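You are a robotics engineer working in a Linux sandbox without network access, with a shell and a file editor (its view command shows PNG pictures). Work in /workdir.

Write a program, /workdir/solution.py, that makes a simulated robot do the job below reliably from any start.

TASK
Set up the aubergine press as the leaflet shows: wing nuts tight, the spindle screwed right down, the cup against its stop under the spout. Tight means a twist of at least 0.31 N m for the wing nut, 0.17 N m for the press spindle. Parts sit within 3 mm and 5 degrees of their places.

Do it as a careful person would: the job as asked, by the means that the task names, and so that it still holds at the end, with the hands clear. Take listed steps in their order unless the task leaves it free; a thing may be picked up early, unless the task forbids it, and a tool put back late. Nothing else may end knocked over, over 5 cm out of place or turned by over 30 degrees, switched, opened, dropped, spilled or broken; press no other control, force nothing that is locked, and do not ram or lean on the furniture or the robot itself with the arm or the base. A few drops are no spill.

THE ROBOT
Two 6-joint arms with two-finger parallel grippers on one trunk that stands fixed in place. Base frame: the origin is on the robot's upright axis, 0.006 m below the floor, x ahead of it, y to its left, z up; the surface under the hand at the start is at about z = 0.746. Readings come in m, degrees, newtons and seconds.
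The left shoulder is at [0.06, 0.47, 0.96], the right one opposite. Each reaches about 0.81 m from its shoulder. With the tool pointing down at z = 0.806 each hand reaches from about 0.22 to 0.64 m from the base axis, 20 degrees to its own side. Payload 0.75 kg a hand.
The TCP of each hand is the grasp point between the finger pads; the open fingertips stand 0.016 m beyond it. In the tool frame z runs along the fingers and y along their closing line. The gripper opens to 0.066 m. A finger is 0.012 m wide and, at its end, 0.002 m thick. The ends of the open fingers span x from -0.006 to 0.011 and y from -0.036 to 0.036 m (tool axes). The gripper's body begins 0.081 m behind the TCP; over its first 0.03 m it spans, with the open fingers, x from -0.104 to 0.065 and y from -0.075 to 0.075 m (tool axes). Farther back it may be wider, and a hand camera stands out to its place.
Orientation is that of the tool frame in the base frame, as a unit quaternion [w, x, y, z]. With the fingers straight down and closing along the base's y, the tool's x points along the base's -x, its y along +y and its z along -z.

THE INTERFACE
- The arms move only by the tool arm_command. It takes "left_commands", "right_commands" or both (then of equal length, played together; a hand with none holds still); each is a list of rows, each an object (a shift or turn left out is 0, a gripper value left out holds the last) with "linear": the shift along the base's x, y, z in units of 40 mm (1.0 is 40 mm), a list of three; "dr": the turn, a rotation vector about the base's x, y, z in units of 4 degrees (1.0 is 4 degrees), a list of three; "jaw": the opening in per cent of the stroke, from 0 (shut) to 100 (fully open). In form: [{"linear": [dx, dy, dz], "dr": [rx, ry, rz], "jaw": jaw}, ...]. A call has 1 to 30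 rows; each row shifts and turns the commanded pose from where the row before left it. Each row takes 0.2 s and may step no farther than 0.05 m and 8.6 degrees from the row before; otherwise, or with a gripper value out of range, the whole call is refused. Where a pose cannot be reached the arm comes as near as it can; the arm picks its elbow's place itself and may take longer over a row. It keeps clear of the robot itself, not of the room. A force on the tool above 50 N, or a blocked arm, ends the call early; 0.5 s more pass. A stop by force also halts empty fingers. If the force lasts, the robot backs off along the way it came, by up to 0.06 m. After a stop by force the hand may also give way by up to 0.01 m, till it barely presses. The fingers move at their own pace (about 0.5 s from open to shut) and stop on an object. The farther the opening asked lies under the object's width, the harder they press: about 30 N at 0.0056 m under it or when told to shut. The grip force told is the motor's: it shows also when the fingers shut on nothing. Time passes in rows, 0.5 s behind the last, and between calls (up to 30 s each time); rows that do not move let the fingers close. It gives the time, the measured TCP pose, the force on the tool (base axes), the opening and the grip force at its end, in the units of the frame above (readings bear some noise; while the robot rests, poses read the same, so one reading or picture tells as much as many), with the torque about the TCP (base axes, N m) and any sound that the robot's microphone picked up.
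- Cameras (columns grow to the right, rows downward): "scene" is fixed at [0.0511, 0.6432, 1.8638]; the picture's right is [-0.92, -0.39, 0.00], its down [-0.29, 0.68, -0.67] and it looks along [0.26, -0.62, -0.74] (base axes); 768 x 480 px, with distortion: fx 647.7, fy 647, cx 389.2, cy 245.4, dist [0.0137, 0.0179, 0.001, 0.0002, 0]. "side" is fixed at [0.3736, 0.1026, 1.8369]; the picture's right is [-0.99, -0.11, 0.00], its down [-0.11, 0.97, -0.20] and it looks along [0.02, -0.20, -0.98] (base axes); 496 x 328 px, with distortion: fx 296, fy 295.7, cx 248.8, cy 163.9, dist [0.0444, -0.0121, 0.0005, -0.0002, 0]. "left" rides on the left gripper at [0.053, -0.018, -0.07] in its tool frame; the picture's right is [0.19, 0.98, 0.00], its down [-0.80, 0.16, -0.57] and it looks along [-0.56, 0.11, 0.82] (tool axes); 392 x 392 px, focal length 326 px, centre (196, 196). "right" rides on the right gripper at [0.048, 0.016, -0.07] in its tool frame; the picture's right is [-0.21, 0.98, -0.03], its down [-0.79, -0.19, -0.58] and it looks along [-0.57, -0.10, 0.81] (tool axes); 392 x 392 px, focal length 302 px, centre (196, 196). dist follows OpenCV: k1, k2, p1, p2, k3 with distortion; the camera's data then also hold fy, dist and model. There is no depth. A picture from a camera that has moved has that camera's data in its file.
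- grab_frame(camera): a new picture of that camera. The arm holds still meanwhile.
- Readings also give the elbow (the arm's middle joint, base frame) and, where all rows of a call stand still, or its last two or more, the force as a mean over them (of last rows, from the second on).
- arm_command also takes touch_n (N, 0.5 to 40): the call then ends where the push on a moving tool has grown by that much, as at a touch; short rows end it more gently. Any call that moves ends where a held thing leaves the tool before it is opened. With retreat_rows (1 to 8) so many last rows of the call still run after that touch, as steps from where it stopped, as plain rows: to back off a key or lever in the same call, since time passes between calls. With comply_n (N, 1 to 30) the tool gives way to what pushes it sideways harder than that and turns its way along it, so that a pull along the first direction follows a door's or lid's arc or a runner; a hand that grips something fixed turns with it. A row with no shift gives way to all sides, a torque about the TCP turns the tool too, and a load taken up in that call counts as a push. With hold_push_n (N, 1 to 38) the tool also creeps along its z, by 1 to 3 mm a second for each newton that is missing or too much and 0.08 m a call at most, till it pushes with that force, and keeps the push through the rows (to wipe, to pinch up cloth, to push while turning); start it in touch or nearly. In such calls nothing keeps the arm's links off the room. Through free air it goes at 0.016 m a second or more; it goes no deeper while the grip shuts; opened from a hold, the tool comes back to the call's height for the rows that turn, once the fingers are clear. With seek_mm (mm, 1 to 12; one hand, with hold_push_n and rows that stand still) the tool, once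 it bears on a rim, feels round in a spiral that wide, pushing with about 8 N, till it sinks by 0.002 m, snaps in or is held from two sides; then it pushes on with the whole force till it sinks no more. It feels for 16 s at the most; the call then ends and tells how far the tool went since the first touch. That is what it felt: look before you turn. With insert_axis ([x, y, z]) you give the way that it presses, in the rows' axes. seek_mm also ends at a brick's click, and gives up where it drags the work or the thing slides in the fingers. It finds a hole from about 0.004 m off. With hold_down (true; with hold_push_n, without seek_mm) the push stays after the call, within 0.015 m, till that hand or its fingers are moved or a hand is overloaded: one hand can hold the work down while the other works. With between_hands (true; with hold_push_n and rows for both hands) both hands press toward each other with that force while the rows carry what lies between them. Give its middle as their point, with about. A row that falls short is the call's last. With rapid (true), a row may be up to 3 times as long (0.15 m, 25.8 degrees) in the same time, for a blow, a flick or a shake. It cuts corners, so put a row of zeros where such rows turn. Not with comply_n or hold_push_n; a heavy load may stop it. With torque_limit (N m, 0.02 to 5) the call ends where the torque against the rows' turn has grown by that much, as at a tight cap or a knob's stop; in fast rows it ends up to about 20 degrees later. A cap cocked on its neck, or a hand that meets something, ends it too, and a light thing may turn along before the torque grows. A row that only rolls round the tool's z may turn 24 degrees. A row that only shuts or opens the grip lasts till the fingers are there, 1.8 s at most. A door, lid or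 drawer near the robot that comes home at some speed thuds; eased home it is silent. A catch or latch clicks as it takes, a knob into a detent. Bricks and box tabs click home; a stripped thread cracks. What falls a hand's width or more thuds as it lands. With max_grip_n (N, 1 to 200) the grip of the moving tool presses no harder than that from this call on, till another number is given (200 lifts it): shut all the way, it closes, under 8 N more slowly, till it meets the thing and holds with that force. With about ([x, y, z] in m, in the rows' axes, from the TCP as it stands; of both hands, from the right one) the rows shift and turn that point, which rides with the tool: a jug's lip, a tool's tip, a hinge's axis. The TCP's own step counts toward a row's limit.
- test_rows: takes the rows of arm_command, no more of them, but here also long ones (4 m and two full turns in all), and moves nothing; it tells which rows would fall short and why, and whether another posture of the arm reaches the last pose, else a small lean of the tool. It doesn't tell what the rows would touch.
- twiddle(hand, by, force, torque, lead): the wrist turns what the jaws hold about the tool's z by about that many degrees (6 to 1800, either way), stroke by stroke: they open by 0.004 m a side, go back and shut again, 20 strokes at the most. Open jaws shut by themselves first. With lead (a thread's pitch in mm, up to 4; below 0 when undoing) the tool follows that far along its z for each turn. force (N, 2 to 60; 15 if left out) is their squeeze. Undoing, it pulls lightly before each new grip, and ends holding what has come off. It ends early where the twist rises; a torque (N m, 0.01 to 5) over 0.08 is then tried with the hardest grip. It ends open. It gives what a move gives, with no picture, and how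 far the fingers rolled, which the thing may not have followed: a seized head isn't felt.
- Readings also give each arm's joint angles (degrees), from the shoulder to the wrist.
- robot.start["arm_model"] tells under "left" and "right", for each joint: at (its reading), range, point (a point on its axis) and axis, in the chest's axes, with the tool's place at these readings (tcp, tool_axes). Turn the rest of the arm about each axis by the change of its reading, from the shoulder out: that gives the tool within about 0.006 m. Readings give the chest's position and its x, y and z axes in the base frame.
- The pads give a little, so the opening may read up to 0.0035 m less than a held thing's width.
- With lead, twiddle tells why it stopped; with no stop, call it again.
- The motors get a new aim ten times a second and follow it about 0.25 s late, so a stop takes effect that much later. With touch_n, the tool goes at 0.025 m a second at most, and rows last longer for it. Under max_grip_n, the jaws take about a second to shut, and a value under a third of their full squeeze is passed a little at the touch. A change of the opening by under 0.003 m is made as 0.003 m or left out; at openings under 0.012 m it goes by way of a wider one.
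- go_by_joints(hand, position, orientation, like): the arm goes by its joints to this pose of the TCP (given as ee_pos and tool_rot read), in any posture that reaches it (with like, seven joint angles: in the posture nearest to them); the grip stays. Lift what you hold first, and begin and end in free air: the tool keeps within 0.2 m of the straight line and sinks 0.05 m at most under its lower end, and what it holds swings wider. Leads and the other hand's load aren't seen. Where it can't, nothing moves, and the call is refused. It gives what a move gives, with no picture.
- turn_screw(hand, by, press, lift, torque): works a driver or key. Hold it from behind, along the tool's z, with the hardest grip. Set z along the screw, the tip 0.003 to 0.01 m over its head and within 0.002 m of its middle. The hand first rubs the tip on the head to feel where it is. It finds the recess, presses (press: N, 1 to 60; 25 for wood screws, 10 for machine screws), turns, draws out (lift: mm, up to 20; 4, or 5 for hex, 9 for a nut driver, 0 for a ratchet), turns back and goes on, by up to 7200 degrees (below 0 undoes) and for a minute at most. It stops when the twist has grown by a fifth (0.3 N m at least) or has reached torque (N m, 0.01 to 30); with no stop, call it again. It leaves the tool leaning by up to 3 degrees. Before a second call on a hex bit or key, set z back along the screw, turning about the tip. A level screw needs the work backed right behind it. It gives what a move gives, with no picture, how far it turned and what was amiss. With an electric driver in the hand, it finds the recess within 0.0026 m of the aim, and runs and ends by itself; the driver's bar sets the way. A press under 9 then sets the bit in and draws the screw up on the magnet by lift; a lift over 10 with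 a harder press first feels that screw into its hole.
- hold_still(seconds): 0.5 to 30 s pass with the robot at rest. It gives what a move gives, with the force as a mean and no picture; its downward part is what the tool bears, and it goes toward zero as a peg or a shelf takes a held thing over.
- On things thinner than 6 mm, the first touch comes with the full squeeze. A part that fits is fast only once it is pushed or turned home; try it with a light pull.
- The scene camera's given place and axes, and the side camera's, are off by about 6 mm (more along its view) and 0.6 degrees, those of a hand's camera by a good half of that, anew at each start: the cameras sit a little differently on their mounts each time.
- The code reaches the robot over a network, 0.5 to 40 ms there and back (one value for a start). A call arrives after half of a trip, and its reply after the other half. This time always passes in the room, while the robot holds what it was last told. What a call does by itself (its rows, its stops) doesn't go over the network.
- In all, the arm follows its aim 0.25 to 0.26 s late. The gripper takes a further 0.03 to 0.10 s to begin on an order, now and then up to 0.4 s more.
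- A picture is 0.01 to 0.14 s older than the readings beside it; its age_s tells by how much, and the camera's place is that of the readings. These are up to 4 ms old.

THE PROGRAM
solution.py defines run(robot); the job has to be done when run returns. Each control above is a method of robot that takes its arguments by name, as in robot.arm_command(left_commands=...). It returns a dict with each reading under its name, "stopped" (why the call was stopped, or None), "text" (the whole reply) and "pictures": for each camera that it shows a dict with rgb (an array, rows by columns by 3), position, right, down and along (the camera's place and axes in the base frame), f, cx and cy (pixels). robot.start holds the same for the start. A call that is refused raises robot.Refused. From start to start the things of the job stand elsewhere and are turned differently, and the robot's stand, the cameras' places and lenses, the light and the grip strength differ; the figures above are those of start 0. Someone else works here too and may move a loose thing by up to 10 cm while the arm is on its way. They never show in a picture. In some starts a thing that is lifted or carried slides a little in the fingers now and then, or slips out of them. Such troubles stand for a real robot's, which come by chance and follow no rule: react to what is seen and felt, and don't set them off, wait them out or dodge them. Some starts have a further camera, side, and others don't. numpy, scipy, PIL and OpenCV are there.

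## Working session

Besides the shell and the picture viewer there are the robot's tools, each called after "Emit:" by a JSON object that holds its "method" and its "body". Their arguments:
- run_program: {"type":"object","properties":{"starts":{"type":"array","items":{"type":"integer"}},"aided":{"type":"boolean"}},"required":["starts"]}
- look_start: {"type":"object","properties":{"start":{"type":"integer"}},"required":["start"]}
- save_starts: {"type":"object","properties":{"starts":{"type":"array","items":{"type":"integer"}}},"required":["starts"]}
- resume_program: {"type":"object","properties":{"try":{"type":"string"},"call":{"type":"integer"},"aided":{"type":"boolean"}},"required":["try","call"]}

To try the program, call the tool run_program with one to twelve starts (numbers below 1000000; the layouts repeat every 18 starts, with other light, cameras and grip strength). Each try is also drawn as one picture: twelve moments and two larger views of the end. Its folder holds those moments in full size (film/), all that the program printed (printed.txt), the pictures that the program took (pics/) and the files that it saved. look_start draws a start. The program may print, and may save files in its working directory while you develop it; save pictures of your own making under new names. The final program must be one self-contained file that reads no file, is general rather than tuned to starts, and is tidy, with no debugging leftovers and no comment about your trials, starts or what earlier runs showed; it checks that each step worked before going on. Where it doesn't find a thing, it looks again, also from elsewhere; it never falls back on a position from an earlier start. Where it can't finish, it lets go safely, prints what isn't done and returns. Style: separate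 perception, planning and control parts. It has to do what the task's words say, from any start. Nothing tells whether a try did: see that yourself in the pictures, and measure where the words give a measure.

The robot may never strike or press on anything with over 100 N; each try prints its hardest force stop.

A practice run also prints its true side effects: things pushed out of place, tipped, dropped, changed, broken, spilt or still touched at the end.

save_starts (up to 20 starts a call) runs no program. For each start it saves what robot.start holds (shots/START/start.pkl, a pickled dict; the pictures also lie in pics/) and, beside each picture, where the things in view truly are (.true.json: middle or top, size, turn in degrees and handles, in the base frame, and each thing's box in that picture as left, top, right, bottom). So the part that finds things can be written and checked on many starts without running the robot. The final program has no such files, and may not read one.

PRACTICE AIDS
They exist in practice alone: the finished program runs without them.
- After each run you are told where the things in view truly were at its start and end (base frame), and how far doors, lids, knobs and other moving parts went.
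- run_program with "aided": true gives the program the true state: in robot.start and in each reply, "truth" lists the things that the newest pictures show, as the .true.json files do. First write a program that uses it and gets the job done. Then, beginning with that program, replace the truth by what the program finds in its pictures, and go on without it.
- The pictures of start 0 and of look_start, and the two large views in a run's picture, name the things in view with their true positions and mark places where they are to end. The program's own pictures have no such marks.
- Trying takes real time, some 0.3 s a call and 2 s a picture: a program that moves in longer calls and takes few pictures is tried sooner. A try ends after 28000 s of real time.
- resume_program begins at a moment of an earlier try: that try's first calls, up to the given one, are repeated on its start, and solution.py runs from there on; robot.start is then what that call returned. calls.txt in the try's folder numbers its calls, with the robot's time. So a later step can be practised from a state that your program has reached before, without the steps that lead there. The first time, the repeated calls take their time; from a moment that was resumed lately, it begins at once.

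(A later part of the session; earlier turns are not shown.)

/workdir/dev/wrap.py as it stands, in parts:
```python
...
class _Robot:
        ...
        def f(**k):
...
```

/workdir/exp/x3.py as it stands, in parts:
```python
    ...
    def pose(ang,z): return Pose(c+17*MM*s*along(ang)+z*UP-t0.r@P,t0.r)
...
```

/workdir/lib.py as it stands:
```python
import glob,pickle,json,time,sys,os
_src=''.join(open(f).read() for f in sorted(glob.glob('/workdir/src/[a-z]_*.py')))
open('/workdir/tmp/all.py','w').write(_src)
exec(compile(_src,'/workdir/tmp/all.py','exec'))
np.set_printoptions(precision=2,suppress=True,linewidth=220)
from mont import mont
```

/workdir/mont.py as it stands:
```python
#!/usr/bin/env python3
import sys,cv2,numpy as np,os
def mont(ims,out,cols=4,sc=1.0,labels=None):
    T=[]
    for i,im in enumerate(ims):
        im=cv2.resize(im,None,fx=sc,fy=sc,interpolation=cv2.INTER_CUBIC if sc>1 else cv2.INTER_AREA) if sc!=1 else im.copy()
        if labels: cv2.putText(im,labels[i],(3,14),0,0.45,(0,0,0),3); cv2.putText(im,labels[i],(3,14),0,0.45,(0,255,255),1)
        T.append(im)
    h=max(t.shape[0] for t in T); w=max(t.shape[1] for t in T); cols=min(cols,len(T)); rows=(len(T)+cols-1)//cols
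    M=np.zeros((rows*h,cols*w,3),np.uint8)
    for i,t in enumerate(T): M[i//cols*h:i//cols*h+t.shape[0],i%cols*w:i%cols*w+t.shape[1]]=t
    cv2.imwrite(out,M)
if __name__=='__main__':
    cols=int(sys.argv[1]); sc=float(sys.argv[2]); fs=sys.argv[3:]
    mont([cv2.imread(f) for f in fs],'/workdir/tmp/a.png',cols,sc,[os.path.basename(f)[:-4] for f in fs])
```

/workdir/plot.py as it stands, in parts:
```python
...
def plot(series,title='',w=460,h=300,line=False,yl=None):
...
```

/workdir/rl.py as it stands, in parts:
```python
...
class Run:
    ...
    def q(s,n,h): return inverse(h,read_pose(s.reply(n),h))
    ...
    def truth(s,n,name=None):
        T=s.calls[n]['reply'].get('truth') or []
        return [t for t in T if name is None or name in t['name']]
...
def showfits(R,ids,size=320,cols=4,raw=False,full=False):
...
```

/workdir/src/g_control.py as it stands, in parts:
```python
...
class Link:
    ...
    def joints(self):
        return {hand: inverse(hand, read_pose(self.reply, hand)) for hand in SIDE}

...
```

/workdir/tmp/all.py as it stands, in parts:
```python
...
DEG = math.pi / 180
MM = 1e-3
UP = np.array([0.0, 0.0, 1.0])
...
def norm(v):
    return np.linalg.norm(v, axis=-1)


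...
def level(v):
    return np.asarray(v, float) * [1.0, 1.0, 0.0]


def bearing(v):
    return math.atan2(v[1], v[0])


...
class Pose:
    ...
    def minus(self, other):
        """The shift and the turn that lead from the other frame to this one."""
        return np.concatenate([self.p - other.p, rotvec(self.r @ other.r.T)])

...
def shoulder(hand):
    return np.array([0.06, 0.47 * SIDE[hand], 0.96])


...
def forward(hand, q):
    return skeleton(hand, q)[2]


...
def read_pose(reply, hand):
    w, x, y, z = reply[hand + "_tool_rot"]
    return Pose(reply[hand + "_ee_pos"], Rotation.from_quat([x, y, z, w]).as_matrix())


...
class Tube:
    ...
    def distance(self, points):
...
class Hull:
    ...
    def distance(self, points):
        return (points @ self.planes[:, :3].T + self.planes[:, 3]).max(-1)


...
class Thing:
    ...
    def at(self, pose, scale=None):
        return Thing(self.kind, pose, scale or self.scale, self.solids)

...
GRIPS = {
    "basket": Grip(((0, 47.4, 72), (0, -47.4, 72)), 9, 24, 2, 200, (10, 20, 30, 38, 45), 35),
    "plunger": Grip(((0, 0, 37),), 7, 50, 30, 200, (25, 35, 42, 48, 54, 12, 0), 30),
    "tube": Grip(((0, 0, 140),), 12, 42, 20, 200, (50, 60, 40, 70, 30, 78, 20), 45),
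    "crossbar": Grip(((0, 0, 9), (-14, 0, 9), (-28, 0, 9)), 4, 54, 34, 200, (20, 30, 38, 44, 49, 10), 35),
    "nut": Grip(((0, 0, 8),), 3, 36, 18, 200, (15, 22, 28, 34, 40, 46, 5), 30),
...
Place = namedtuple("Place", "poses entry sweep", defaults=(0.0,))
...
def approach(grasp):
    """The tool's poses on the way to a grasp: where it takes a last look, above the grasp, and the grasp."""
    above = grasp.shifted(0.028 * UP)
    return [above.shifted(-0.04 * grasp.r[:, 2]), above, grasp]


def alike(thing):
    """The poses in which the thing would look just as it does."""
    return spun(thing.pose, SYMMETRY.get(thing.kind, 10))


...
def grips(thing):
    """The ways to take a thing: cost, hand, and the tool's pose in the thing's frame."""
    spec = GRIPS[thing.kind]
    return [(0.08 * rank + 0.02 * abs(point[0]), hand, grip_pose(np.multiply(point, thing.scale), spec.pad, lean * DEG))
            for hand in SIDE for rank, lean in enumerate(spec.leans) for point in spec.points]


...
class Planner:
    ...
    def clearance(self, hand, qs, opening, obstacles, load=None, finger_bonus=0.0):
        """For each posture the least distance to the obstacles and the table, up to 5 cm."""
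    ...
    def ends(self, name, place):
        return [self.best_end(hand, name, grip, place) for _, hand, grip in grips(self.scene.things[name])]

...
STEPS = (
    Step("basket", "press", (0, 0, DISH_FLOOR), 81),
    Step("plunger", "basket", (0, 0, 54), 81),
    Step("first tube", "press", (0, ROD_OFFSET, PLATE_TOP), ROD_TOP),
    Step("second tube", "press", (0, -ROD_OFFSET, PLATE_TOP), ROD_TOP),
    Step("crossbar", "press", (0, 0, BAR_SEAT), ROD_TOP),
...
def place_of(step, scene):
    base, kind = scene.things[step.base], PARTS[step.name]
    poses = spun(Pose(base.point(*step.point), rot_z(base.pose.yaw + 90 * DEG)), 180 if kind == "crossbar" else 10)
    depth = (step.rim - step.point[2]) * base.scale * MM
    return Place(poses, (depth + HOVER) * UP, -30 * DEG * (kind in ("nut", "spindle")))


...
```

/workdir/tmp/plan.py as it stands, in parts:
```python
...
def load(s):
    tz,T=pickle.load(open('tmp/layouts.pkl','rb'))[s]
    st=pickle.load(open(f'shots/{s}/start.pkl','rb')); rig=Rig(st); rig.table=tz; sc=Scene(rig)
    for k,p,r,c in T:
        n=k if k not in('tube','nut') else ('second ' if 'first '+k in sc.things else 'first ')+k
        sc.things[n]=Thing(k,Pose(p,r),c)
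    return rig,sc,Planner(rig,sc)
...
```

```bash
cd /workdir && sed 's/\[0.549, 0.109, //; s/ tilt 0//' runs/011_start1/printed.txt | cut -c1-200 > tmp/o.txt; grep -v 'step' tmp/o.txt | sed 's/ F \[.*\] T/ T/; s/aim-q.*//' | sed -n '1,200p' | awk 'NR<13 || NR>45'; echo; grep -n '' tmp/o.txt | awk -F: '$1>=124' | sed 's/^[0-9]*://; s/ z \[[^]]*\]//' | head -70
```

```text
[396] lean 20.814978564335377
[402]   fit#0 nut  [402] q0.73 n138 d [-2.04 -0.96 -0.06] [0.   0.   5.18]
[404] 0 closed True [550.19 109.01 932.13] yaw -78 0.943] yaw 101.0 z [0.932, 0.954] T [0.22, 0.28, 0.06] open 41.8 
[405] turned -90.4 0.943] yaw 10.0 z [0.932, 0.953] T [-0.04, -0.62, 0.14] open 41.8 
[409]   fit#1 nut  [409] q0.74 n122 d [-0.69 -0.51  0.66] [ 0.   -0.   -0.81]
[411] 1 closed True [549.5  108.51 932.48] yaw -169 0.943] yaw 8.0 z [0.932, 0.953] T [-0.24, -0.27, -0.09] open 16.0 
[412] turned -89.5 0.942] yaw -82.0 z [0.932, 0.953] T [-0.03, -0.33, 0.12] open 16.0 
[416]   fit#2 nut  [416] q0.74 n136 d [ 0.37  0.29 -0.32] [-0.    0.   -3.18]
[419] 2 closed True [549.87 108.8  931.86] yaw 98 0.942] yaw -82.0 z [0.932, 0.953] T [-0.16, -0.31, -0.04] open 41.8 
[420] turned -89.1 0.942] yaw -171.0 z [0.931, 0.953] T [-0.07, -0.32, 0.14] open 41.8 
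[424]   fit#3 nut  [424] q0.74 n123 d [-0.53 -0.11  0.5 ] [ 0.   -0.   -0.41]
[425] 3 closed True [549.34 108.68 932.06] yaw 9 0.942] yaw -174.0 z [0.931, 0.953] T [0.23, 0.46, 0.06] open 16.0 
[496] turned -90.1 0.938] yaw 176.0 z [0.928, 0.949] T [-0.08, -0.43, 0.16] open 41.8 
[500]   fit#15 nut  [500] q0.72 n126 d [-0.73 -0.04  0.71] [ 0.   -0.    0.72]
[501] 15 closed True [549.19 109.14 928.43] yaw -3 0.938] yaw 176.0 z [0.928, 0.949] T [-0.39, -0.12, -0.06] open 16.0 
[502] turned -90.5 0.938] yaw 87.0 z [0.927, 0.949] T [-0.04, -0.42, 0.13] open 16.0 
[506]   fit#16 nut  [506] q0.72 n137 d [ 0.63  0.21 -0.41] [ 0.   -0.    0.64]
[507] 16 closed True [549.82 109.35 927.72] yaw -93 0.938] yaw 87.0 z [0.927, 0.949] T [0.12, 0.05, 0.02] open 41.8 
[508] turned -90.0 0.938] yaw -3.0 z [0.927, 0.949] T [-0.08, -0.47, 0.13] open 41.8 
[512]   fit#17 nut  [512] q0.72 n127 d [-0.38 -0.    0.25] [-0.   -0.   -0.53]
[514] 17 closed True [549.44 109.34 927.66] yaw 176 0.938] yaw -6.0 z [0.927, 0.949] T [0.45, 0.33, 0.1] open 16.0 
[523] turned -92.0 0.938] yaw -96.0 z [0.927, 0.948] T [-0.02, -0.41, 0.13] open 16.0 
[527]   fit#18 nut  [527] q0.74 n137 d [ 0.63 -0.06 -0.54] [ 0.  -0.  -0.5]
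[528] 18 closed True [550.06 109.28 926.82] yaw 84 0.938] yaw -97.0 z [0.927, 0.948] T [-0.29, -0.09, -0.07] open 41.8 
[537] turned -92.3 0.937] yaw 173.0 z [0.926, 0.948] T [0.02, -0.3, 0.19] open 41.8 
[541]   fit#19 nut  [541] q0.74 n127 d [-0.67  0.17  0.52] [ 0.   -0.    1.76]
[543] 19 closed True [549.39 109.45 927.03] yaw -7 0.937] yaw 173.0 z [0.926, 0.948] T [0.01, -0.22, -0.05] open 16.0 
[552] turned -90.6 0.937] yaw 85.0 z [0.926, 0.948] T [0.3, 0.15, -0.05] open 16.0 
[556]   fit#20 nut  [556] q0.73 n137 d [ 0.57  0.03 -0.53] [-0.    0.    2.19]
[560] 20 closed True [549.96 109.49 926.2 ] yaw -95 0.937] yaw 84.0 z [0.926, 0.948] T [0.16, -0.08, 0.08] open 41.8 
[569] turned -91.6 0.937] yaw -6.0 z [0.926, 0.947] T [-0.16, -0.35, 0.2] open 41.8 
[573]   fit#21 nut  [573] q0.70 n127 d [-0.94 -0.22  0.58] [-0.   -0.    0.98]
[574] 21 closed True [549.02 109.27 926.48] yaw 174 0.937] yaw -6.0 z [0.926, 0.947] T [-0.41, -0.14, -0.12] open 16.0 
[583] turned -89.9 0.937] yaw -69.0 z [0.926, 0.947] T [0.09, -0.32, 0.68] open 15.2 
[587]   fit#22 nut  [587] q0.70 n136 d [ 0.8   0.04 -0.28] [-0.   -0.   26.65]
[590] 22 closed True [549.82 109.31 925.9 ] yaw 111 0.937] yaw -62.0 z [0.926, 0.947] T [-0.16, -0.08, -0.32] open 25.8 
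[599] turned -96.2 0.937] yaw -67.0 z [0.926, 0.947] T [-0.11, -0.35, 0.6] open 8.7 
[603]   fit#23 nut  [603] q0.31 n121 d [ 0.17 -0.39  0.27] [ 0.    0.   -3.41]
[605] 23 closed False [549.82 109.31 925.58] yaw 15 0.937] yaw -67.0 z [0.926, 0.947] T [0.31, 0.12, 0.14] open 41.8 
[614] turned -94.6 0.937] yaw -61.0 z [0.926, 0.947] T [0.03, -0.26, 0.31] open 14.8 
[618]   fit#24 nut  [618] q0.73 n141 d [ 0.23 -0.38  0.24] [-0.    0.   18.84]
[621] 24 closed True [550.05 108.92 925.51] yaw -61 0.937] yaw -50.0 z [0.926, 0.947] T [-0.13, -0.22, -0.13] open 26.6 
[630] turned -100.2 0.937] yaw -66.0 z [0.926, 0.947] T [0.1, -0.38, 0.62] open 6.1 
[634]   fit#25 nut  [634] q0.37 n113 d [ 0.14 -0.08  0.9 ] [ 0.  -0.  11.2]
[637] 25 closed False [550.05 108.92 925.18] yaw -161 0.937] yaw -66.0 z [0.926, 0.947] T [0.15, 0.14, 0.07] open 41.8 
[646] turned -95.6 0.937] yaw -63.0 z [0.926, 0.947] T [0.62, 0.12, 0.15] open 16.3 
[650]   fit#26 nut  [650] q0.71 n130 d [0.06 0.26 0.75] [-0.   -0.   14.08]
[653] 26 closed True [550.11 109.19 925.61] yaw 117 0.937] yaw -63.0 z [0.926, 0.947] T [0.46, 0.24, 0.13] open 41.4 
[654] STOPPED stopped in row 8 (left hand): the held thing left the tool; the commanded pose is now the measured one experiment>swing>travel>follow
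[655] turned -3.6 0.937] yaw -54.0 z [0.926, 0.947] T [-0.34, -0.31, -0.09] open 12.9 
[659]   fit#27 nut  [659] q0.74 n130 d [ 0.02 -0.32  0.32] [-0.   -0.   12.44]
[662] 27 closed True [550.13 108.87 925.92] yaw 126 0.937] yaw -54.0 z [0.926, 0.947] T [0.07, 0.26, 0.07] open 41.4 
[665] STOPPED stopped in row 4 (left hand): the held thing left the tool; the commanded pose is now the measured one experiment>swing>travel>follow
[666] turned -19.1 0.937] yaw 7.0 z [0.926, 0.948] T [0.07, -0.09, 0.02] open 0.0 
[670]   fit#28 nut  [670] q0.33 n132 d [ 0.11 -0.08  0.18] [0.   0.   7.33]
[673] 28 closed False [550.13 108.87 925.86] yaw 107 0.937] yaw -2.0 z [0.926, 0.947] T [-0.33, -0.11, -0.11] open 14.8 
[681] STOPPED stopped in row 4 (left hand): the held thing left the tool; the commanded pose is now the measured one experiment>swing>travel>follow
[682] turned -70.1 0.937] yaw -61.0 z [0.926, 0.947] T [-0.07, -0.29, 0.05] open 0.0 
[684] real time 791 s, cpu 3 s

[599] turned -96.2 0.937] yaw -67.0 F [-28.4, 15.0, 0.0] T [-0.11, -0.35, 0.6] open 8.7 aim-q [-0.24  1.88 -1.58  0.17  0.48 -1.36]
[603]   fit#23 nut  [603] q0.31 n121 d [ 0.17 -0.39  0.27] [ 0.    0.   -3.41]
[605] 23 closed False [549.82 109.31 925.58] yaw 15 0.937] yaw -67.0 F [26.5, -24.2, 2.6] T [0.31, 0.12, 0.14] open 41.8 aim-q [-0.06 -0.9  -0.91 -0.01  0.88 -0.23]
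[606]    step -11.2 Tz -0.57 0.937] yaw -70.0 F [22.5, -20.5, 3.0] T [-0.12, 0.03, 0.57] open 41.0 aim-q [-0.07 -1.   -0.2  -0.01  0.63 -2.54]
[607]    step -23.2 Tz -0.50 0.937] yaw -71.0 F [23.6, -19.7, 2.1] T [-0.03, 0.1, 0.52] open 39.5 aim-q [ 0.21 -1.   -0.28 -0.31  1.24 -1.64]
[608]    step -33.7 Tz -0.62 0.937] yaw -71.0 F [25.1, -21.9, 1.9] T [0.74, 0.4, 0.9] open 37.6 aim-q [ 0.02 -1.36  0.46  0.06  0.37 -2.32]
[609]    step -43.4 Tz 0.26 0.937] yaw -71.0 F [8.1, -6.3, -4.1] T [0.53, -0.45, 0.01] open 36.5 aim-q [ 0.1  -1.04  0.15  0.24  0.56  1.03]
[610]    step -53.9 Tz -0.13 0.937] yaw -53.0 F [-20.3, 13.5, -0.2] T [0.05, -0.22, 0.22] open 15.2 aim-q [-0.23  1.52 -0.7  -0.02  0.15 -0.12]
[611]    step -64.5 Tz -0.17 0.937] yaw -59.0 F [-20.3, 13.3, -0.1] T [0.02, -0.23, 0.27] open 15.6 aim-q [-0.02  1.36 -0.62 -0.21  0.3  -0.32]
[612]    step -74.2 Tz -0.26 0.937] yaw -61.0 F [-19.9, 11.0, -1.4] T [0.15, -0.36, 0.45] open 16.0 aim-q [-0.16  1.22 -0.42  0.19  0.34 -0.9 ]
[613]    step -84.8 Tz -0.07 0.937] yaw -61.0 F [-18.3, 10.4, -2.1] T [-0.23, -0.31, 0.17] open 15.6 aim-q [-0.06  1.18 -0.42 -0.4   0.4   0.24]
[614]    step -94.6 Tz -0.18 0.937] yaw -61.0 F [-15.4, 6.6, -0.5] T [0.03, -0.26, 0.31] open 14.8 aim-q [-0.23  1.19 -0.33  0.08  0.38 -0.39]
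[614] turned -94.6 0.937] yaw -61.0 F [-15.4, 6.6, -0.5] T [0.03, -0.26, 0.31] open 14.8 aim-q [-0.23  1.19 -0.33  0.08  0.38 -0.39]
[618]   fit#24 nut  [618] q0.73 n141 d [ 0.23 -0.38  0.24] [-0.    0.   18.84]
[621] 24 closed True [550.05 108.92 925.51] yaw -61 0.937] yaw -50.0 F [5.9, -8.4, 5.2] T [-0.13, -0.22, -0.13] open 26.6 aim-q [ 0.07 -0.7  -1.22 -0.12 -0.81  0.33]
[622]    step -11.1 Tz -0.17 0.937] yaw -53.0 F [20.6, -18.7, 2.0] T [0.02, 0.03, 0.19] open 25.8 aim-q [-0.1  -0.79 -0.36 -0.07  0.47 -0.8 ]
[623]    step -21.8 Tz -0.03 0.937] yaw -14.0 F [0.4, -5.1, 0.5] T [-0.1, -0.27, 0.02] open 12.2 aim-q [-0.73 -0.82 -0.28 -0.07 -0.22 -0.26]
[624]    step -32.4 Tz 0.05 0.937] yaw -20.0 F [19.2, -16.6, 4.0] T [0.39, 0.21, 0.05] open 11.8 aim-q [-0.09 -0.98 -0.   -0.08  0.08  0.15]
[625]    step -42.7 Tz -0.05 0.937] yaw -29.0 F [11.2, -10.1, 0.1] T [0.18, 0.22, 0.07] open 11.8 aim-q [-0.12 -0.91  0.37  0.02 -0.22 -0.15]
[626]    step -53.5 Tz 0.05 0.937] yaw -39.0 F [-17.7, 12.9, 0.3] T [0.01, -0.37, 0.04] open 11.8 aim-q [-0.04  1.42 -0.86 -0.23  0.52  0.37]
[627]    step -64.8 Tz -0.15 0.937] yaw -48.0 F [-20.6, 12.2, 0.0] T [-0.28, -0.12, 0.14] open 11.8 aim-q [ 0.02  0.93  0.21 -0.25 -0.6  -0.08]
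[628]    step -76.0 Tz -0.16 0.937] yaw -54.0 F [-23.9, 14.1, -0.3] T [0.05, -0.29, 0.27] open 9.1 aim-q [ 0.04  1.18 -0.34 -0.16 -0.27 -0.33]
[629]    step -88.7 Tz -0.40 0.937] yaw -65.0 F [-29.4, 15.7, 0.3] T [0.09, -0.39, 0.56] open 4.6 aim-q [-0.05  0.83  0.32 -0.07 -1.18 -0.84]
[630]    step -100.2 Tz -0.46 0.937] yaw -66.0 F [-28.0, 12.4, 1.6] T [0.1, -0.38, 0.62] open 6.1 aim-q [-0.2   1.42 -0.71 -0.04 -0.12 -1.37]
[630] turned -100.2 0.937] yaw -66.0 F [-28.0, 12.4, 1.6] T [0.1, -0.38, 0.62] open 6.1 aim-q [-0.2   1.42 -0.71 -0.04 -0.12 -1.37]
[634]   fit#25 nut  [634] q0.37 n113 d [ 0.14 -0.08  0.9 ] [ 0.  -0.  11.2]
[637] 25 closed False [550.05 108.92 925.18] yaw -161 0.937] yaw -66.0 F [15.1, -13.1, 0.5] T [0.15, 0.14, 0.07] open 41.8 aim-q [ 0.17 -0.7  -1.3  -0.05  1.11 -0.18]
[638]    step -10.2 Tz -0.65 0.937] yaw -69.0 F [12.0, -12.3, 0.5] T [-0.15, -0.01, 0.64] open 41.0 aim-q [-0.18 -1.2   0.19  0.08 -0.01 -2.52]
[639]    step -21.0 Tz -0.75 0.937] yaw -73.0 F [19.1, -17.1, 0.6] T [-0.43, 0.06, 0.64] open 40.7 aim-q [ 0.02 -1.38  0.65 -0.23 -0.14 -2.84]
[640]    step -32.1 Tz -0.53 0.937] yaw -74.0 F [24.0, -21.3, 0.8] T [0.0, 0.12, 0.56] open 39.1 aim-q [ 0.12 -1.48  0.74 -0.27  0.16 -2.04]
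[641]    step -41.4 Tz 0.10 0.937] yaw -74.0 F [26.4, -21.0, 2.1] T [1.31, 0.23, 0.33] open 37.2 aim-q [-0.17 -1.3   0.45  0.62  0.42  0.56]
[642]    step -51.1 Tz 0.01 0.937] yaw -50.0 F [1.5, -0.8, 4.3] T [0.46, -0.04, 0.15] open 15.2 aim-q [-0.08  0.09  0.06  0.23 -0.18  0.21]
[643]    step -62.0 Tz -0.08 0.937] yaw -57.0 F [-23.3, 15.0, -0.2] T [0.27, -0.34, 0.26] open 15.2 aim-q [-0.05  0.69  0.69 -0.14 -0.96 -0.19]
[644]    step -73.0 Tz -0.24 0.937] yaw -62.0 F [-25.0, 15.1, 0.0] T [0.22, -0.26, 0.39] open 15.6 aim-q [-0.08  0.75  0.6   0.04 -0.93 -0.89]
[645]    step -84.3 Tz -0.20 0.937] yaw -62.0 F [1.5, -1.4, 6.9] T [0.63, 0.18, 0.24] open 16.3 aim-q [-0.08  0.65  0.82  0.07 -1.11 -0.16]
[646]    step -95.6 Tz -0.14 0.937] yaw -63.0 F [12.3, -5.6, 11.4] T [0.62, 0.12, 0.15] open 16.3 aim-q [-0.    0.97  0.13 -0.12 -0.53  0.05]
[646] turned -95.6 0.937] yaw -63.0 F [12.3, -5.6, 11.4] T [0.62, 0.12, 0.15] open 16.3 aim-q [-0.    0.97  0.13 -0.12 -0.53  0.05]
[650]   fit#26 nut  [650] q0.71 n130 d [0.06 0.26 0.75] [-0.   -0.   14.08]
[653] 26 closed True [550.11 109.19 925.61] yaw 117 0.937] yaw -63.0 F [21.8, -19.0, 0.8] T [0.46, 0.24, 0.13] open 41.4 aim-q [-0.01 -0.95 -0.39 -0.02  0.24 -0.07]
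[654] STOPPED stopped in row 8 (left hand): the held thing left the tool; the commanded pose is now the measured one experiment>swing>travel>follow
[655] turned -3.6 0.937] yaw -54.0 F [-25.4, 23.5, -8.0] T [-0.34, -0.31, -0.09] open 12.9 aim-q [ 0.38 -0.35  1.16 -0.15 -2.1   0.63]
[659]   fit#27 nut  [659] q0.74 n130 d [ 0.02 -0.32  0.32] [-0.   -0.   12.44]
[662] 27 closed True [550.13 108.87 925.92] yaw 126 0.937] yaw -54.0 F [13.5, -15.1, 12.2] T [0.07, 0.26, 0.07] open 41.4 aim-q [-0.09  0.46  1.76  0.29 -1.3   0.51]
[663]    step -9.4 Tz -0.30 0.937] yaw -62.0 F [26.0, -26.0, 4.1] T [0.09, 0.13, 0.37] open 41.4 aim-q [-0.12 -1.6   1.17  0.04 -0.86 -1.02]
[664]    step -19.0 Tz -0.25 0.937] yaw -62.0 F [23.8, -23.8, 3.0] T [0.2, 0.11, 0.34] open 40.3 aim-q [-0.1  -1.72  1.28  0.16 -0.71 -0.93]
[665] STOPPED stopped in row 4 (left hand): the held thing left the tool; the commanded pose is now the measured one experiment>swing>travel>follow
[666] turned -19.1 0.937] yaw 7.0 F [-5.0, 4.0, -3.4] T [0.07, -0.09, 0.02] open 0.0 aim-q [-0.03 -0.17  0.93  0.24 -0.81  0.03]
[670]   fit#28 nut  [670] q0.33 n132 d [ 0.11 -0.08  0.18] [0.   0.   7.33]
[673] 28 closed False [550.13 108.87 925.86] yaw 107 0.937] yaw -2.0 F [-22.9, 21.4, 0.1] T [-0.33, -0.11, -0.11] open 14.8 aim-q [ 0.07  0.69  1.05  0.1  -1.04  0.17]
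[674]    step -9.8 Tz -0.05 0.937] yaw -12.0 F [5.2, -4.7, 0.3] T [-0.11, -0.26, 0.0] open 14.8 aim-q [-0.13 -1.26  0.46  0.13 -0.3   0.02]
[675]    step -19.7 Tz 0.02 0.937] yaw -23.0 F [22.6, -21.7, 3.0] T [0.39, 0.13, 0.12] open 14.8 aim-q [-0.08 -1.58  1.14 -0.13 -0.87  0.5 ]
[676]    step -29.2 Tz -0.02 0.937] yaw -33.0 F [22.8, -19.8, 2.5] T [0.25, 0.21, 0.1] open 14.8 aim-q [-0.2  -1.41  0.79  0.19 -0.59  0.09]
[677]    step -38.5 Tz -0.07 0.937] yaw -43.0 F [6.8, -5.8, 0.4] T [-0.16, -0.07, 0.03] open 14.8 aim-q [-0.2  -1.62  1.21  0.24 -1.04 -0.14]
[678]    step -48.1 Tz -0.19 0.937] yaw -53.0 F [-0.5, -0.5, -2.6] T [-0.25, -0.32, 0.18] open 14.8 aim-q [-0.18 -1.48  0.92  0.26 -0.72 -0.59]
[679]    step -58.0 Tz -0.33 0.937] yaw -59.0 F [-22.2, 15.2, -4.8] T [-0.16, -0.28, 0.37] open 14.8 aim-q [-0.16  0.19  0.33  0.2  -0.64 -1.34]
[680]    step -67.4 Tz 0.06 0.937] yaw -61.0 F [-23.4, 16.0, -0.3] T [0.14, -0.48, 0.09] open 14.1 aim-q [-0.34  0.7   0.98  0.55 -1.14  0.09]
[681] STOPPED stopped in row 4 (left hand): the held thing left the tool; the commanded pose is now the measured one experiment>swing>travel>follow
[682] turned -70.1 0.937] yaw -61.0 F [-14.7, 8.4, -5.7] T [-0.07, -0.29, 0.05] open 0.0 aim-q [-0.01 -0.02  0.81 -0.04 -0.8   0.34]
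[684] real time 791 s, cpu 3 s
```

```bash
cd /workdir && sed -n 104,123p tmp/o.txt | sed 's/ z \[[^]]*\]//'; python3 - <<'E'
from rl import *
from plot import plot
R=Run('011_start1'); h='left'; A=[];B=[]
for n,c in R.calls.items():
    if 'swing' in c['where'] and c['name']=='arm_command':
        r=c['reply']; t=read_pose(r,h); q=R.q(n,h); aim=c['state']['arms'][h]['aim']; nut=R.truth(n,'nut')
        if not nut: continue
        F=np.array(r[h+'_force']);T=np.array(r[h+'_ft_torque']); ax=t@(np.array([3,0,12])*MM)
        M=T+np.cross(t.p-ax,F); lag=forward(h,aim).minus(t)
        (A if n>574 else B).append((nut[0]['yaw'],T[2],M[2],-t.r[:,2]@T,-lag[5]/DEG,n))
A=np.array(A);B=np.array(B)
print('free',B[:,1:5].mean(0),B[:,1:5].std(0),B[:,1:5].max(0))
mont([plot([(-A[:,0],A[:,k])],t) for k,t in((1,'Tz'),(2,'Mz axis'),(3,'T tool z'),(4,'lag'))],'tmp/a.png',2)
print(R.calls[583]['reply']['text'][:600])
E
```

```text
[576]    step -20.2 Tz -0.09 0.937] yaw -25.0 F [15.6, -11.4, 0.1] T [0.01, 0.14, 0.07] open 16.0 aim-q [-0.16 -0.79 -0.51  0.32  0.73 -0.48]
[577]    step -30.2 Tz -0.01 0.937] yaw -35.0 F [-15.6, 11.3, -2.6] T [-0.07, -0.23, 0.04] open 16.0 aim-q [-0.15  0.6  -0.73  0.15  0.46 -0.42]
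[578]    step -40.3 Tz 0.13 0.937] yaw -45.0 F [-18.2, 10.9, 0.4] T [0.06, -0.48, 0.02] open 16.0 aim-q [-0.09  1.47 -0.99 -0.04  0.81  0.21]
[579]    step -49.8 Tz -0.19 0.937] yaw -54.0 F [-19.9, 10.9, 0.5] T [-0.12, -0.25, 0.27] open 16.0 aim-q [-0.14  1.46 -0.86  0.19  0.7  -0.79]
[580]    step -59.8 Tz -0.08 0.937] yaw -54.0 F [-13.9, 8.1, 0.6] T [0.04, -0.33, 0.22] open 15.6 aim-q [-0.11  1.52 -0.99  0.06  0.55 -0.56]
[581]    step -69.8 Tz -0.18 0.937] yaw -54.0 F [-9.4, 6.3, 0.8] T [-0.03, 0.15, 0.13] open 14.8 aim-q [-0.1   1.25 -0.43  0.15  0.12 -0.72]
[582]    step -80.1 Tz -0.29 0.937] yaw -61.0 F [-24.6, 12.3, -0.6] T [0.43, -0.37, 0.48] open 14.8 aim-q [-0.12  1.32 -0.56  0.08  0.17 -1.15]
[583]    step -89.9 Tz -0.51 0.937] yaw -69.0 F [-25.1, 12.4, -0.5] T [0.09, -0.32, 0.68] open 15.2 aim-q [-0.13  1.4  -0.67  0.26  0.33 -1.95]
[583] turned -89.9 0.937] yaw -69.0 F [-25.1, 12.4, -0.5] T [0.09, -0.32, 0.68] open 15.2 aim-q [-0.13  1.4  -0.67  0.26  0.33 -1.95]
[587]   fit#22 nut  [587] q0.70 n136 d [ 0.8   0.04 -0.28] [-0.   -0.   26.65]
[590] 22 closed True [549.82 109.31 925.9 ] yaw 111 0.937] yaw -62.0 F [-0.4, 2.3, 0.7] T [-0.16, -0.08, -0.32] open 25.8 aim-q [ 0.26 -0.75 -1.01  0.02 -0.25  0.94]
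[591]    step -11.0 Tz -0.01 0.937] yaw -15.0 F [8.4, -11.4, 3.4] T [0.17, 0.15, 0.05] open 11.4 aim-q [-0.71 -0.63 -0.56 -0.4  -0.6  -0.19]
[592]    step -21.9 Tz -0.01 0.937] yaw -27.0 F [12.9, -11.8, 3.9] T [0.39, 0.3, 0.08] open 3.4 aim-q [-0.06 -0.82 -0.24 -0.36 -0.48  0.13]
[593]    step -32.2 Tz -0.02 0.937] yaw -37.0 F [-13.8, 9.2, -0.3] T [-0.04, -0.28, 0.07] open 3.4 aim-q [-0.08  0.49 -0.7  -0.02  0.55  0.08]
[594]    step -42.5 Tz -0.02 0.937] yaw -47.0 F [-12.9, 7.5, 0.0] T [0.14, -0.11, 0.08] open 3.4 aim-q [-0.07  1.27 -0.47  0.03  0.17 -0.03]
[595]    step -52.7 Tz -0.17 0.937] yaw -55.0 F [-20.4, 11.4, 0.5] T [0.02, -0.31, 0.28] open 3.8 aim-q [-0.18  1.23 -0.47  0.09  0.19 -0.75]
[596]    step -63.4 Tz -0.34 0.937] yaw -62.0 F [-22.1, 11.5, -0.1] T [-0.15, -0.45, 0.49] open 4.2 aim-q [-0.16  1.03  0.01  0.16 -0.44 -1.44]
[597]    step -73.7 Tz -0.43 0.937] yaw -66.0 F [-23.7, 10.7, 0.3] T [0.22, -0.31, 0.58] open 4.9 aim-q [-0.26  1.5  -0.97  0.11  0.39 -1.6 ]
[598]    step -85.5 Tz -0.43 0.937] yaw -66.0 F [-27.1, 13.4, 0.0] T [0.04, -0.45, 0.61] open 6.8 aim-q [-0.21  1.2  -0.31 -0.02 -0.43 -1.64]
[599]    step -96.2 Tz -0.45 0.937] yaw -67.0 F [-28.4, 15.0, 0.0] T [-0.11, -0.35, 0.6] open 8.7 aim-q [-0.24  1.88 -1.58  0.17  0.48 -1.36]
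free [ 0.1   0.12 -0.02  0.11] [0.06 0.08 0.05 0.22] [0.2  0.25 0.07 0.65]
clock: 1176.3
left_ee_pos: [0.5496, 0.1135, 0.9474]
left_tool_rot: [0.133, 0.731, 0.651, -0.154]
left_force: [-25.1, 12.4, -0.5]
left_mean force: [-25.52, 12.38, 0.19]
left_ft_torque: [0.09, -0.32, 0.68]
left_opening: 0.0152
left_gripper_force: 32.9
left_joint angles: [29.0, 52.2, 0.0, 31.3, 21.7, 87.6, -66.8]
left_elbow: [0.299, 0.337, 1.0969]
right_ee_pos: [0.3934, 0.0771, 0.9784]
right_tool_rot: [0.469, -0.174, 0.865, 0.041]
right_force: [-4.4, -9.3, 1.2]
right_mean force: [-3.7, -9.31, 0.92]
right_ft_torque: [-0.06, -0.06, -0.08]
right_opening: 0.054
right_gripper_force: 0.0
right_joint an
```

View /workdir/tmp/a.png

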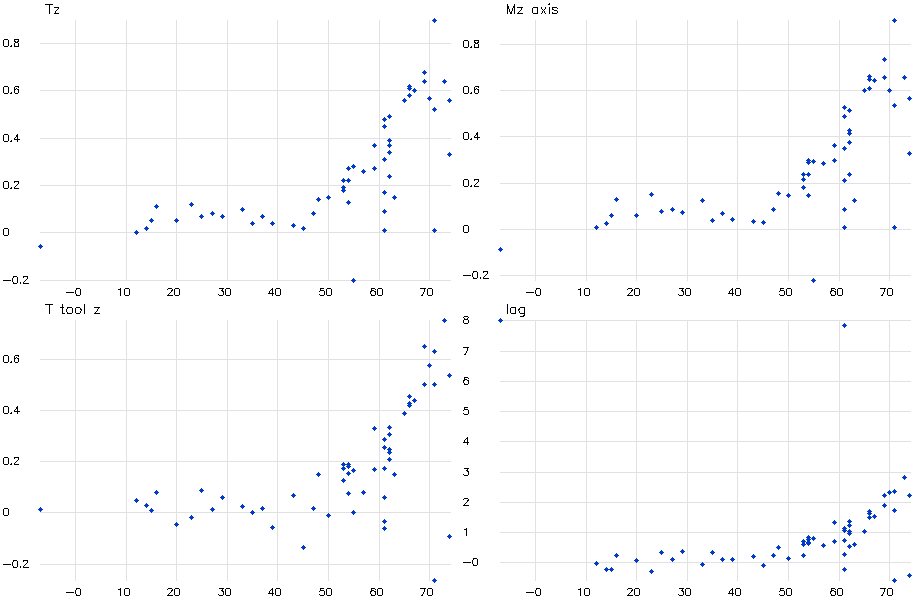

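```bash
cd /workdir && cat > tmp/t.py <<'E'
import sys; sys.path[:0]=['/workdir','/workdir/tmp']
from plan import *
for s in range(18):
    rig,sc,pl=load(s)
    print(s,' '.join('%s %.2f/%.2f'%(n.split()[-1][:5],norm(level(t.pose.p-shoulder('left'))),norm(level(t.pose.p-shoulder('right')))) for n,t in sc.things.items() if n not in('leaflet','block')))
for s,name in((9,'plunger'),(12,'plunger'),(0,'cup'),(4,'cup'),(9,'cup'),(2,'crossbar'),(10,'crossbar')):
    rig,sc,pl=load(s)
    for st in STEPS:
        p=place_of(st,sc)
        if st.name==name: break
        sc.things[st.name]=sc.things[st.name].at(p.poses[0])
    th=sc.things[name]; f=lambda E:' '.join('%4.1f'%e[0] if e else '   -' for e in E)
    print(s,name,th.pose.p,GRIPS[th.kind].leans); print(' take',f(pl.ends(name,Place(alike(th),0.03*UP)))); print(' put ',f(pl.ends(name,p)))
E
python3 tmp/t.py
```

```text
0 press 0.79/0.56 baske 0.51/0.68 plung 0.65/0.70 tube 0.95/0.44 tube 1.02/0.46 cross 0.91/0.23 cup 0.67/0.88 nut 0.53/0.77 nut 0.70/0.80 spind 1.09/0.53
1 press 0.66/0.70 baske 0.42/0.83 plung 0.58/0.91 tube 0.90/0.58 tube 0.93/0.58 cross 0.88/0.38 cup 0.64/1.07 nut 0.48/0.98 nut 0.37/0.91 spind 0.97/0.51
2 press 0.69/0.71 baske 0.44/0.82 plung 0.53/0.89 tube 0.87/0.59 tube 0.91/0.55 cross 0.80/0.35 cup 0.65/0.94 nut 0.39/0.90 nut 0.48/0.97 spind 0.95/0.53
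3 press 0.74/0.63 baske 0.50/0.70 plung 0.61/0.76 tube 0.89/0.52 tube 0.96/0.50 cross 0.77/0.35 cup 0.65/0.99 nut 0.58/0.88 nut 0.45/0.88 spind 1.01/0.50
4 press 0.77/0.64 baske 0.52/0.72 plung 0.71/0.85 tube 0.99/0.58 tube 1.01/0.55 cross 0.94/0.36 cup 0.71/0.95 nut 0.48/0.83 nut 0.57/0.86 spind 1.10/0.54
5 press 0.70/0.66 baske 0.50/0.78 plung 0.66/0.88 tube 0.91/0.55 tube 0.94/0.50 cross 0.81/0.33 cup 0.67/1.02 nut 0.55/1.00 nut 0.49/0.92 spind 1.00/0.48
6 press 0.69/0.68 baske 0.45/0.73 plung 0.68/0.88 tube 0.88/0.59 tube 0.95/0.61 cross 0.83/0.42 cup 0.53/1.01 nut 0.54/0.88 nut 0.43/0.86 spind 1.02/0.59
7 press 0.75/0.62 baske 0.51/0.76 plung 0.69/0.92 tube 0.93/0.57 tube 0.96/0.54 cross 0.85/0.38 cup 0.66/0.77 nut 0.46/0.83 nut 0.61/0.88 spind 1.01/0.51
8 press 0.73/0.63 baske 0.50/0.75 plung 0.64/0.86 tube 0.94/0.52 tube 1.00/0.58 cross 0.78/0.35 cup 0.64/0.96 nut 0.43/0.92 nut 0.48/0.85 spind 1.07/0.59
9 press 0.77/0.59 baske 0.58/0.76 plung 0.73/0.79 tube 0.95/0.53 tube 0.98/0.52 cross 0.92/0.32 cup 0.71/0.91 nut 0.49/0.76 nut 0.50/0.70 spind 1.03/0.47
10 press 0.70/0.70 baske 0.48/0.77 plung 0.61/0.91 tube 0.86/0.55 tube 0.89/0.56 cross 0.86/0.42 cup 0.68/0.99 nut 0.40/0.88 nut 0.60/1.00 spind 0.97/0.57
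11 press 0.73/0.65 baske 0.44/0.73 plung 0.68/0.84 tube 0.99/0.60 tube 1.03/0.58 cross 0.90/0.43 cup 0.59/0.93 nut 0.39/0.88 nut 0.52/0.87 spind 1.07/0.57
12 press 0.73/0.65 baske 0.51/0.79 plung 0.70/0.91 tube 0.88/0.56 tube 0.91/0.55 cross 0.90/0.34 cup 0.58/0.86 nut 0.46/0.91 nut 0.60/0.96 spind 1.00/0.57
13 press 0.70/0.66 baske 0.46/0.75 plung 0.55/0.85 tube 0.87/0.56 tube 0.92/0.53 cross 0.76/0.40 cup 0.59/1.02 nut 0.42/0.84 nut 0.47/0.88 spind 1.00/0.56
14 press 0.70/0.66 baske 0.49/0.78 plung 0.65/0.86 tube 0.93/0.51 tube 0.95/0.47 cross 0.81/0.37 cup 0.65/0.97 nut 0.39/0.78 nut 0.57/0.84 spind 1.01/0.45
15 press 0.74/0.64 baske 0.53/0.63 plung 0.71/0.82 tube 0.93/0.55 tube 0.97/0.57 cross 0.89/0.41 cup 0.56/0.81 nut 0.47/0.78 nut 0.63/0.91 spind 1.05/0.56
16 press 0.74/0.64 baske 0.50/0.66 plung 0.61/0.81 tube 0.95/0.57 tube 0.99/0.53 cross 0.83/0.37 cup 0.58/0.97 nut 0.45/0.89 nut 0.53/0.79 spind 1.05/0.52
17 press 0.70/0.68 baske 0.50/0.74 plung 0.65/0.90 tube 0.94/0.63 tube 0.96/0.58 cross 0.83/0.39 cup 0.63/0.99 nut 0.43/0.89 nut 0.54/0.91 spind 0.95/0.52
9 plunger [0.66 0.05 0.75] (25, 35, 42, 48, 54, 12, 0)
 take    -    -    -    -    -    -    -    -    -    -    -    -    -    -
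 put     -    -    -    -    -    -    -  0.0  0.0  0.0  0.1  0.1  0.3    -
12 plunger [0.7  0.18 0.74] (25, 35, 42, 48, 54, 12, 0)
 take    -    -  1.2  2.1  2.4    -    -    -    -    -    -    -    -    -
 put     -    -    -  0.6  0.6    -    -  0.3  0.0  0.0  0.1  0.2    -    -
0 cup [0.66 0.17 0.75] (30, 38, 45, 20, 52, 10)
 take  0.9  0.6  0.6    -  0.7    -    -    -    -    -    -    -
 put     -    -  1.0    -  1.1    -  0.1  0.2  0.2  0.1  0.3  0.2
4 cup [0.72 0.22 0.74] (30, 38, 45, 20, 52, 10)
 take    -    -  1.5    -    -    -    -    -    -    -    -    -
 put   1.0  0.4  0.5    -  0.6    -  0.1  0.1  0.2  0.0  0.2  0.2
9 cup [0.7  0.18 0.75] (30, 38, 45, 20, 52, 10)
 take    -    -  1.4    -  1.6    -    -    -    -    -    -    -
 put   1.1  0.4  0.5    -  0.6    -  0.1  0.2  0.2  0.0  0.2  0.1
2 crossbar [ 0.36 -0.28  0.74] (20, 30, 38, 44, 49, 10)
 take    -    -    -    -    -    -    -    -    -    -    -    -    -    -    -    -    -    -  0.5  0.5  0.5  0.6  0.6  0.6  0.4  0.4  0.5  0.8  0.9  0.9  0.9  1.0  1.1  0.3  0.4  0.4
 put     -    -    -    -    -    -    -    -    -    -    -    -    -    -  1.3    -    -    -    -    -    -    -    -    -    -    -    -    -    -    -    -    -    -    -    -    -
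10 crossbar [ 0.44 -0.3   0.74] (20, 30, 38, 44, 49, 10)
 take    -    -    -    -    -    -    -    -    -    -    -    -    -    -    -    -    -    -  0.1  0.1  0.1  0.2  0.2  0.2  0.2  0.2  0.3  0.3  0.3  0.3  0.3  0.3  0.3  0.1  0.1  0.1
 put     -    -    -    -    -    -    -    -    -    -    -    -    -    -    -    -    -    -    -    -    -    -    -    -    -    -    -    -    -    -    -    -  1.3    -    -    -
```

```bash
cd /workdir && cat > tmp/t.py <<'E'
import sys; sys.path[:0]=['/workdir','/workdir/tmp']
from plan import *
for s,name in((9,'plunger'),(12,'plunger'),(4,'cup'),(0,'second nut'),(7,'second nut')):
    rig,sc,pl=load(s)
    for st in STEPS:
        p=place_of(st,sc)
        if st.name==name: break
        sc.things[st.name]=sc.things[st.name].at(p.poses[0])
    th=sc.things[name]; print(s,name,th.pose.p,th.pose.yaw/DEG,bearing(th.pose.p-shoulder('left'))/DEG,'leaflet',sc.things['leaflet'].pose.p,sc.things['leaflet'].pose.yaw/DEG,sc.things['leaflet'].distance(th.pose.p[None]))
    for c,h,g in grips(th):
        if h!='left': continue
        o=[]
        for pose in alike(th):
            qs=[rig.joints(h,t) for t in approach(pose@g)]
            if max(map(strain,qs))<math.inf:
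                cl={n:pl.clearance(h,qs,GRIPS[th.kind].opening*MM,[t],finger_bonus=3*MM).min() for n,t in sc.things.items() if n!=name}; cl['table']=pl.clearance(h,qs,0.05,[],finger_bonus=3*MM).min()-1e-9
                k=min(cl,key=cl.get); o.append('%d:%s %.0f'%(pose.yaw/DEG,k,cl[k]/MM))
        print('  lean %.0f'%(180-g.tilt/DEG),o)
E
python3 tmp/t.py; ls shots/9/pics
```

```text
000_left.json
000_left.png
000_left.true.json
000_right.json
000_right.png
000_right.true.json
000_scene.json
000_scene.png
000_scene.true.json
000_side.json
000_side.png
000_side.true.jsonTraceback (most recent call last):
  File "/workdir/tmp/t.py", line 9, in <module>
    th=sc.things[name]; print(s,name,th.pose.p,th.pose.yaw/DEG,bearing(th.pose.p-shoulder('left'))/DEG,'leaflet',sc.things['leaflet'].pose.p,sc.things['leaflet'].pose.yaw/DEG,sc.things['leaflet'].distance(th.pose.p[None]))
                                                                                                                 ~~~~~~~~~^^^^^^^^^^^
KeyError: 'leaflet'
```

```bash
cd /workdir && sed -i "s/,'leaflet',sc.things\['leaflet'\].*$/)/" tmp/t.py && python3 tmp/t.py; python3 mont.py 2 1.6 shots/9/pics/000_side.png shots/0/pics/000_side.png
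```

```text
9 plunger [0.66 0.05 0.75] -95.0 -35.247575058346214
  lean 25 []
  lean 35 []
  lean 42 []
  lean 48 []
  lean 54 []
  lean 12 []
  lean 0 []
12 plunger [0.7  0.18 0.74] -96.0 -24.30933148606693
  lean 25 []
  lean 35 []
  lean 42 ['-26:cup 15', '-16:cup 15']
  lean 48 ['-36:cup 5', '-16:cup 5', '-6:cup 6']
  lean 54 ['-46:cup 7', '-6:cup 7']
  lean 12 []
  lean 0 []
4 cup [0.72 0.22 0.74] -99.0 -20.89776549883886
  lean 30 []
  lean 38 []
  lean 45 ['-29:table 38', '-19:table 38']
  lean 20 []
  lean 52 []
  lean 10 []
0 second nut [0.65 0.08 0.75] -132.0 -33.7126249183234
  lean 15 []
  lean 22 []
  lean 28 []
  lean 34 []
  lean 40 []
  lean 46 []
  lean 5 []
7 second nut [0.62 0.21 0.74] -113.0 -25.1465089675062
  lean 15 []
  lean 22 []
  lean 28 []
  lean 34 []
  lean 40 []
  lean 46 []
  lean 5 []
```

```bash
cd /workdir && tail -16 runs/008_start1/printed.txt | cut -c1-200; tail -9 runs/008_start13/printed.txt | cut -c1-200;  tail -9 runs/008_start14/printed.txt | cut -c1-200; python3 - <<'E'
from rl import *
R=Run('008_start1'); n=len(R.fits); showfits(R,[n-3,n-2,n-1],cols=5,full=True,size=380)
E
```

```text
[338]   fit#79 crossbar left [336, 338] q0.87 n286 d [1.22 0.03 2.52] [ 0.3   5.49 -0.71]
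[355] left 0.7888627085993558
[355] truth [0.551, 0.023, 0.921] yaw -89.0 tilt 1 z [0.912, 0.93]
[360] truth [0.551, 0.023, 0.921] yaw -89.0 tilt 0 z [0.912, 0.93] believed [553.92  24.15 912.53]
[360] ===== first nut
[360] LEG first nut left 0.35  lean 22
[365]   fit#80 nut  [365] q0.77 n146 d [-0.66  0.49  0.5 ] [-0.    0.   -0.48]
[367]   fit#81 nut  [365, 367] q0.81 n261 d [ 0.61 -0.08 -0.62] [-0.    0.    0.13]
[376] grasp miss [1.15 0.02 0.73]
[377] opening 16.0 33.2
[379]   fit#82 nut left [379] q0.74 n95 d [ 0.9  -0.32 -1.8 ] [-0.9  -0.94  0.13]
[386]   fit#83 press  [383, 386] q0.61 n58 d [-0.27 -0.4   0.51] [ 0.    0.   -0.06]
[386]   fit#84 nut left [383, 386] q0.74 n57 d [-1.18  1.29  1.06] [ 0.37  1.69 -0.99]
[396] left -0.7037943538959948
[396] truth [0.549, 0.109, 0.943] yaw 156.0 tilt 0 z [0.932, 0.954] ; [0.414, 0.369, 0.76] yaw -86.0 tilt 0 z [0.749, 0.771]
[396] real time 729 s, cpu 64 s
[360]   fit#120 nut  [358, 360] q0.76 n276 d [ 0.46  0.04 -0.53] [ 0.   0.  -0.2]
[366] grasp miss [-0.31 -0.26  0.8 ]
[367] opening 16.2 33.3
[369]   fit#121 nut left [369] q0.68 n102 d [ 1.12  0.25 -1.3 ] [ 0.72 -0.94 -1.13]
[376]   fit#122 press  [373, 376] q0.63 n51 d [-0.78  0.34  1.05] [-0.   -0.    0.14]
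[376]   fit#123 nut left [373, 376] q0.64 n49 d [-2.02  0.51  1.17] [-1.18  0.43 -1.27]
[383] left -1.5054021619368332
[383] truth [0.436, 0.278, 0.76] yaw -97.0 tilt 0 z [0.749, 0.771] ; [0.558, 0.056, 0.947] yaw -36.0 tilt 0 z [0.936, 0.958]
[383] real time 750 s, cpu 126 s
[316]   fit#75 nut  [314, 316] q0.79 n265 d [ 0.82  0.17 -0.33] [-0.    0.   -0.24]
[327] grasp miss [0.65 0.55 0.83]
[328] opening 16.2 30.9
[330]   fit#76 nut left [330] q0.67 n90 d [ 0.37 -0.55 -1.05] [ 0.2  -0.74 -0.79]
[337]   fit#77 press  [334, 337] q0.37 n22 d [ 0.31 -0.69 -0.27] [ 0.    0.   -0.05]
[337]   fit#78 nut left [334, 337] q0.75 n68 d [-0.5  -0.07  1.25] [-0.85  2.03  0.09]
[346] left -1.4881774123401883
[346] truth [0.375, 0.243, 0.743] yaw -70.0 tilt 0 z [0.732, 0.754] ; [0.56, 0.054, 0.929] yaw -37.0 tilt 0 z [0.918, 0.94]
[346] real time 651 s, cpu 59 s
```

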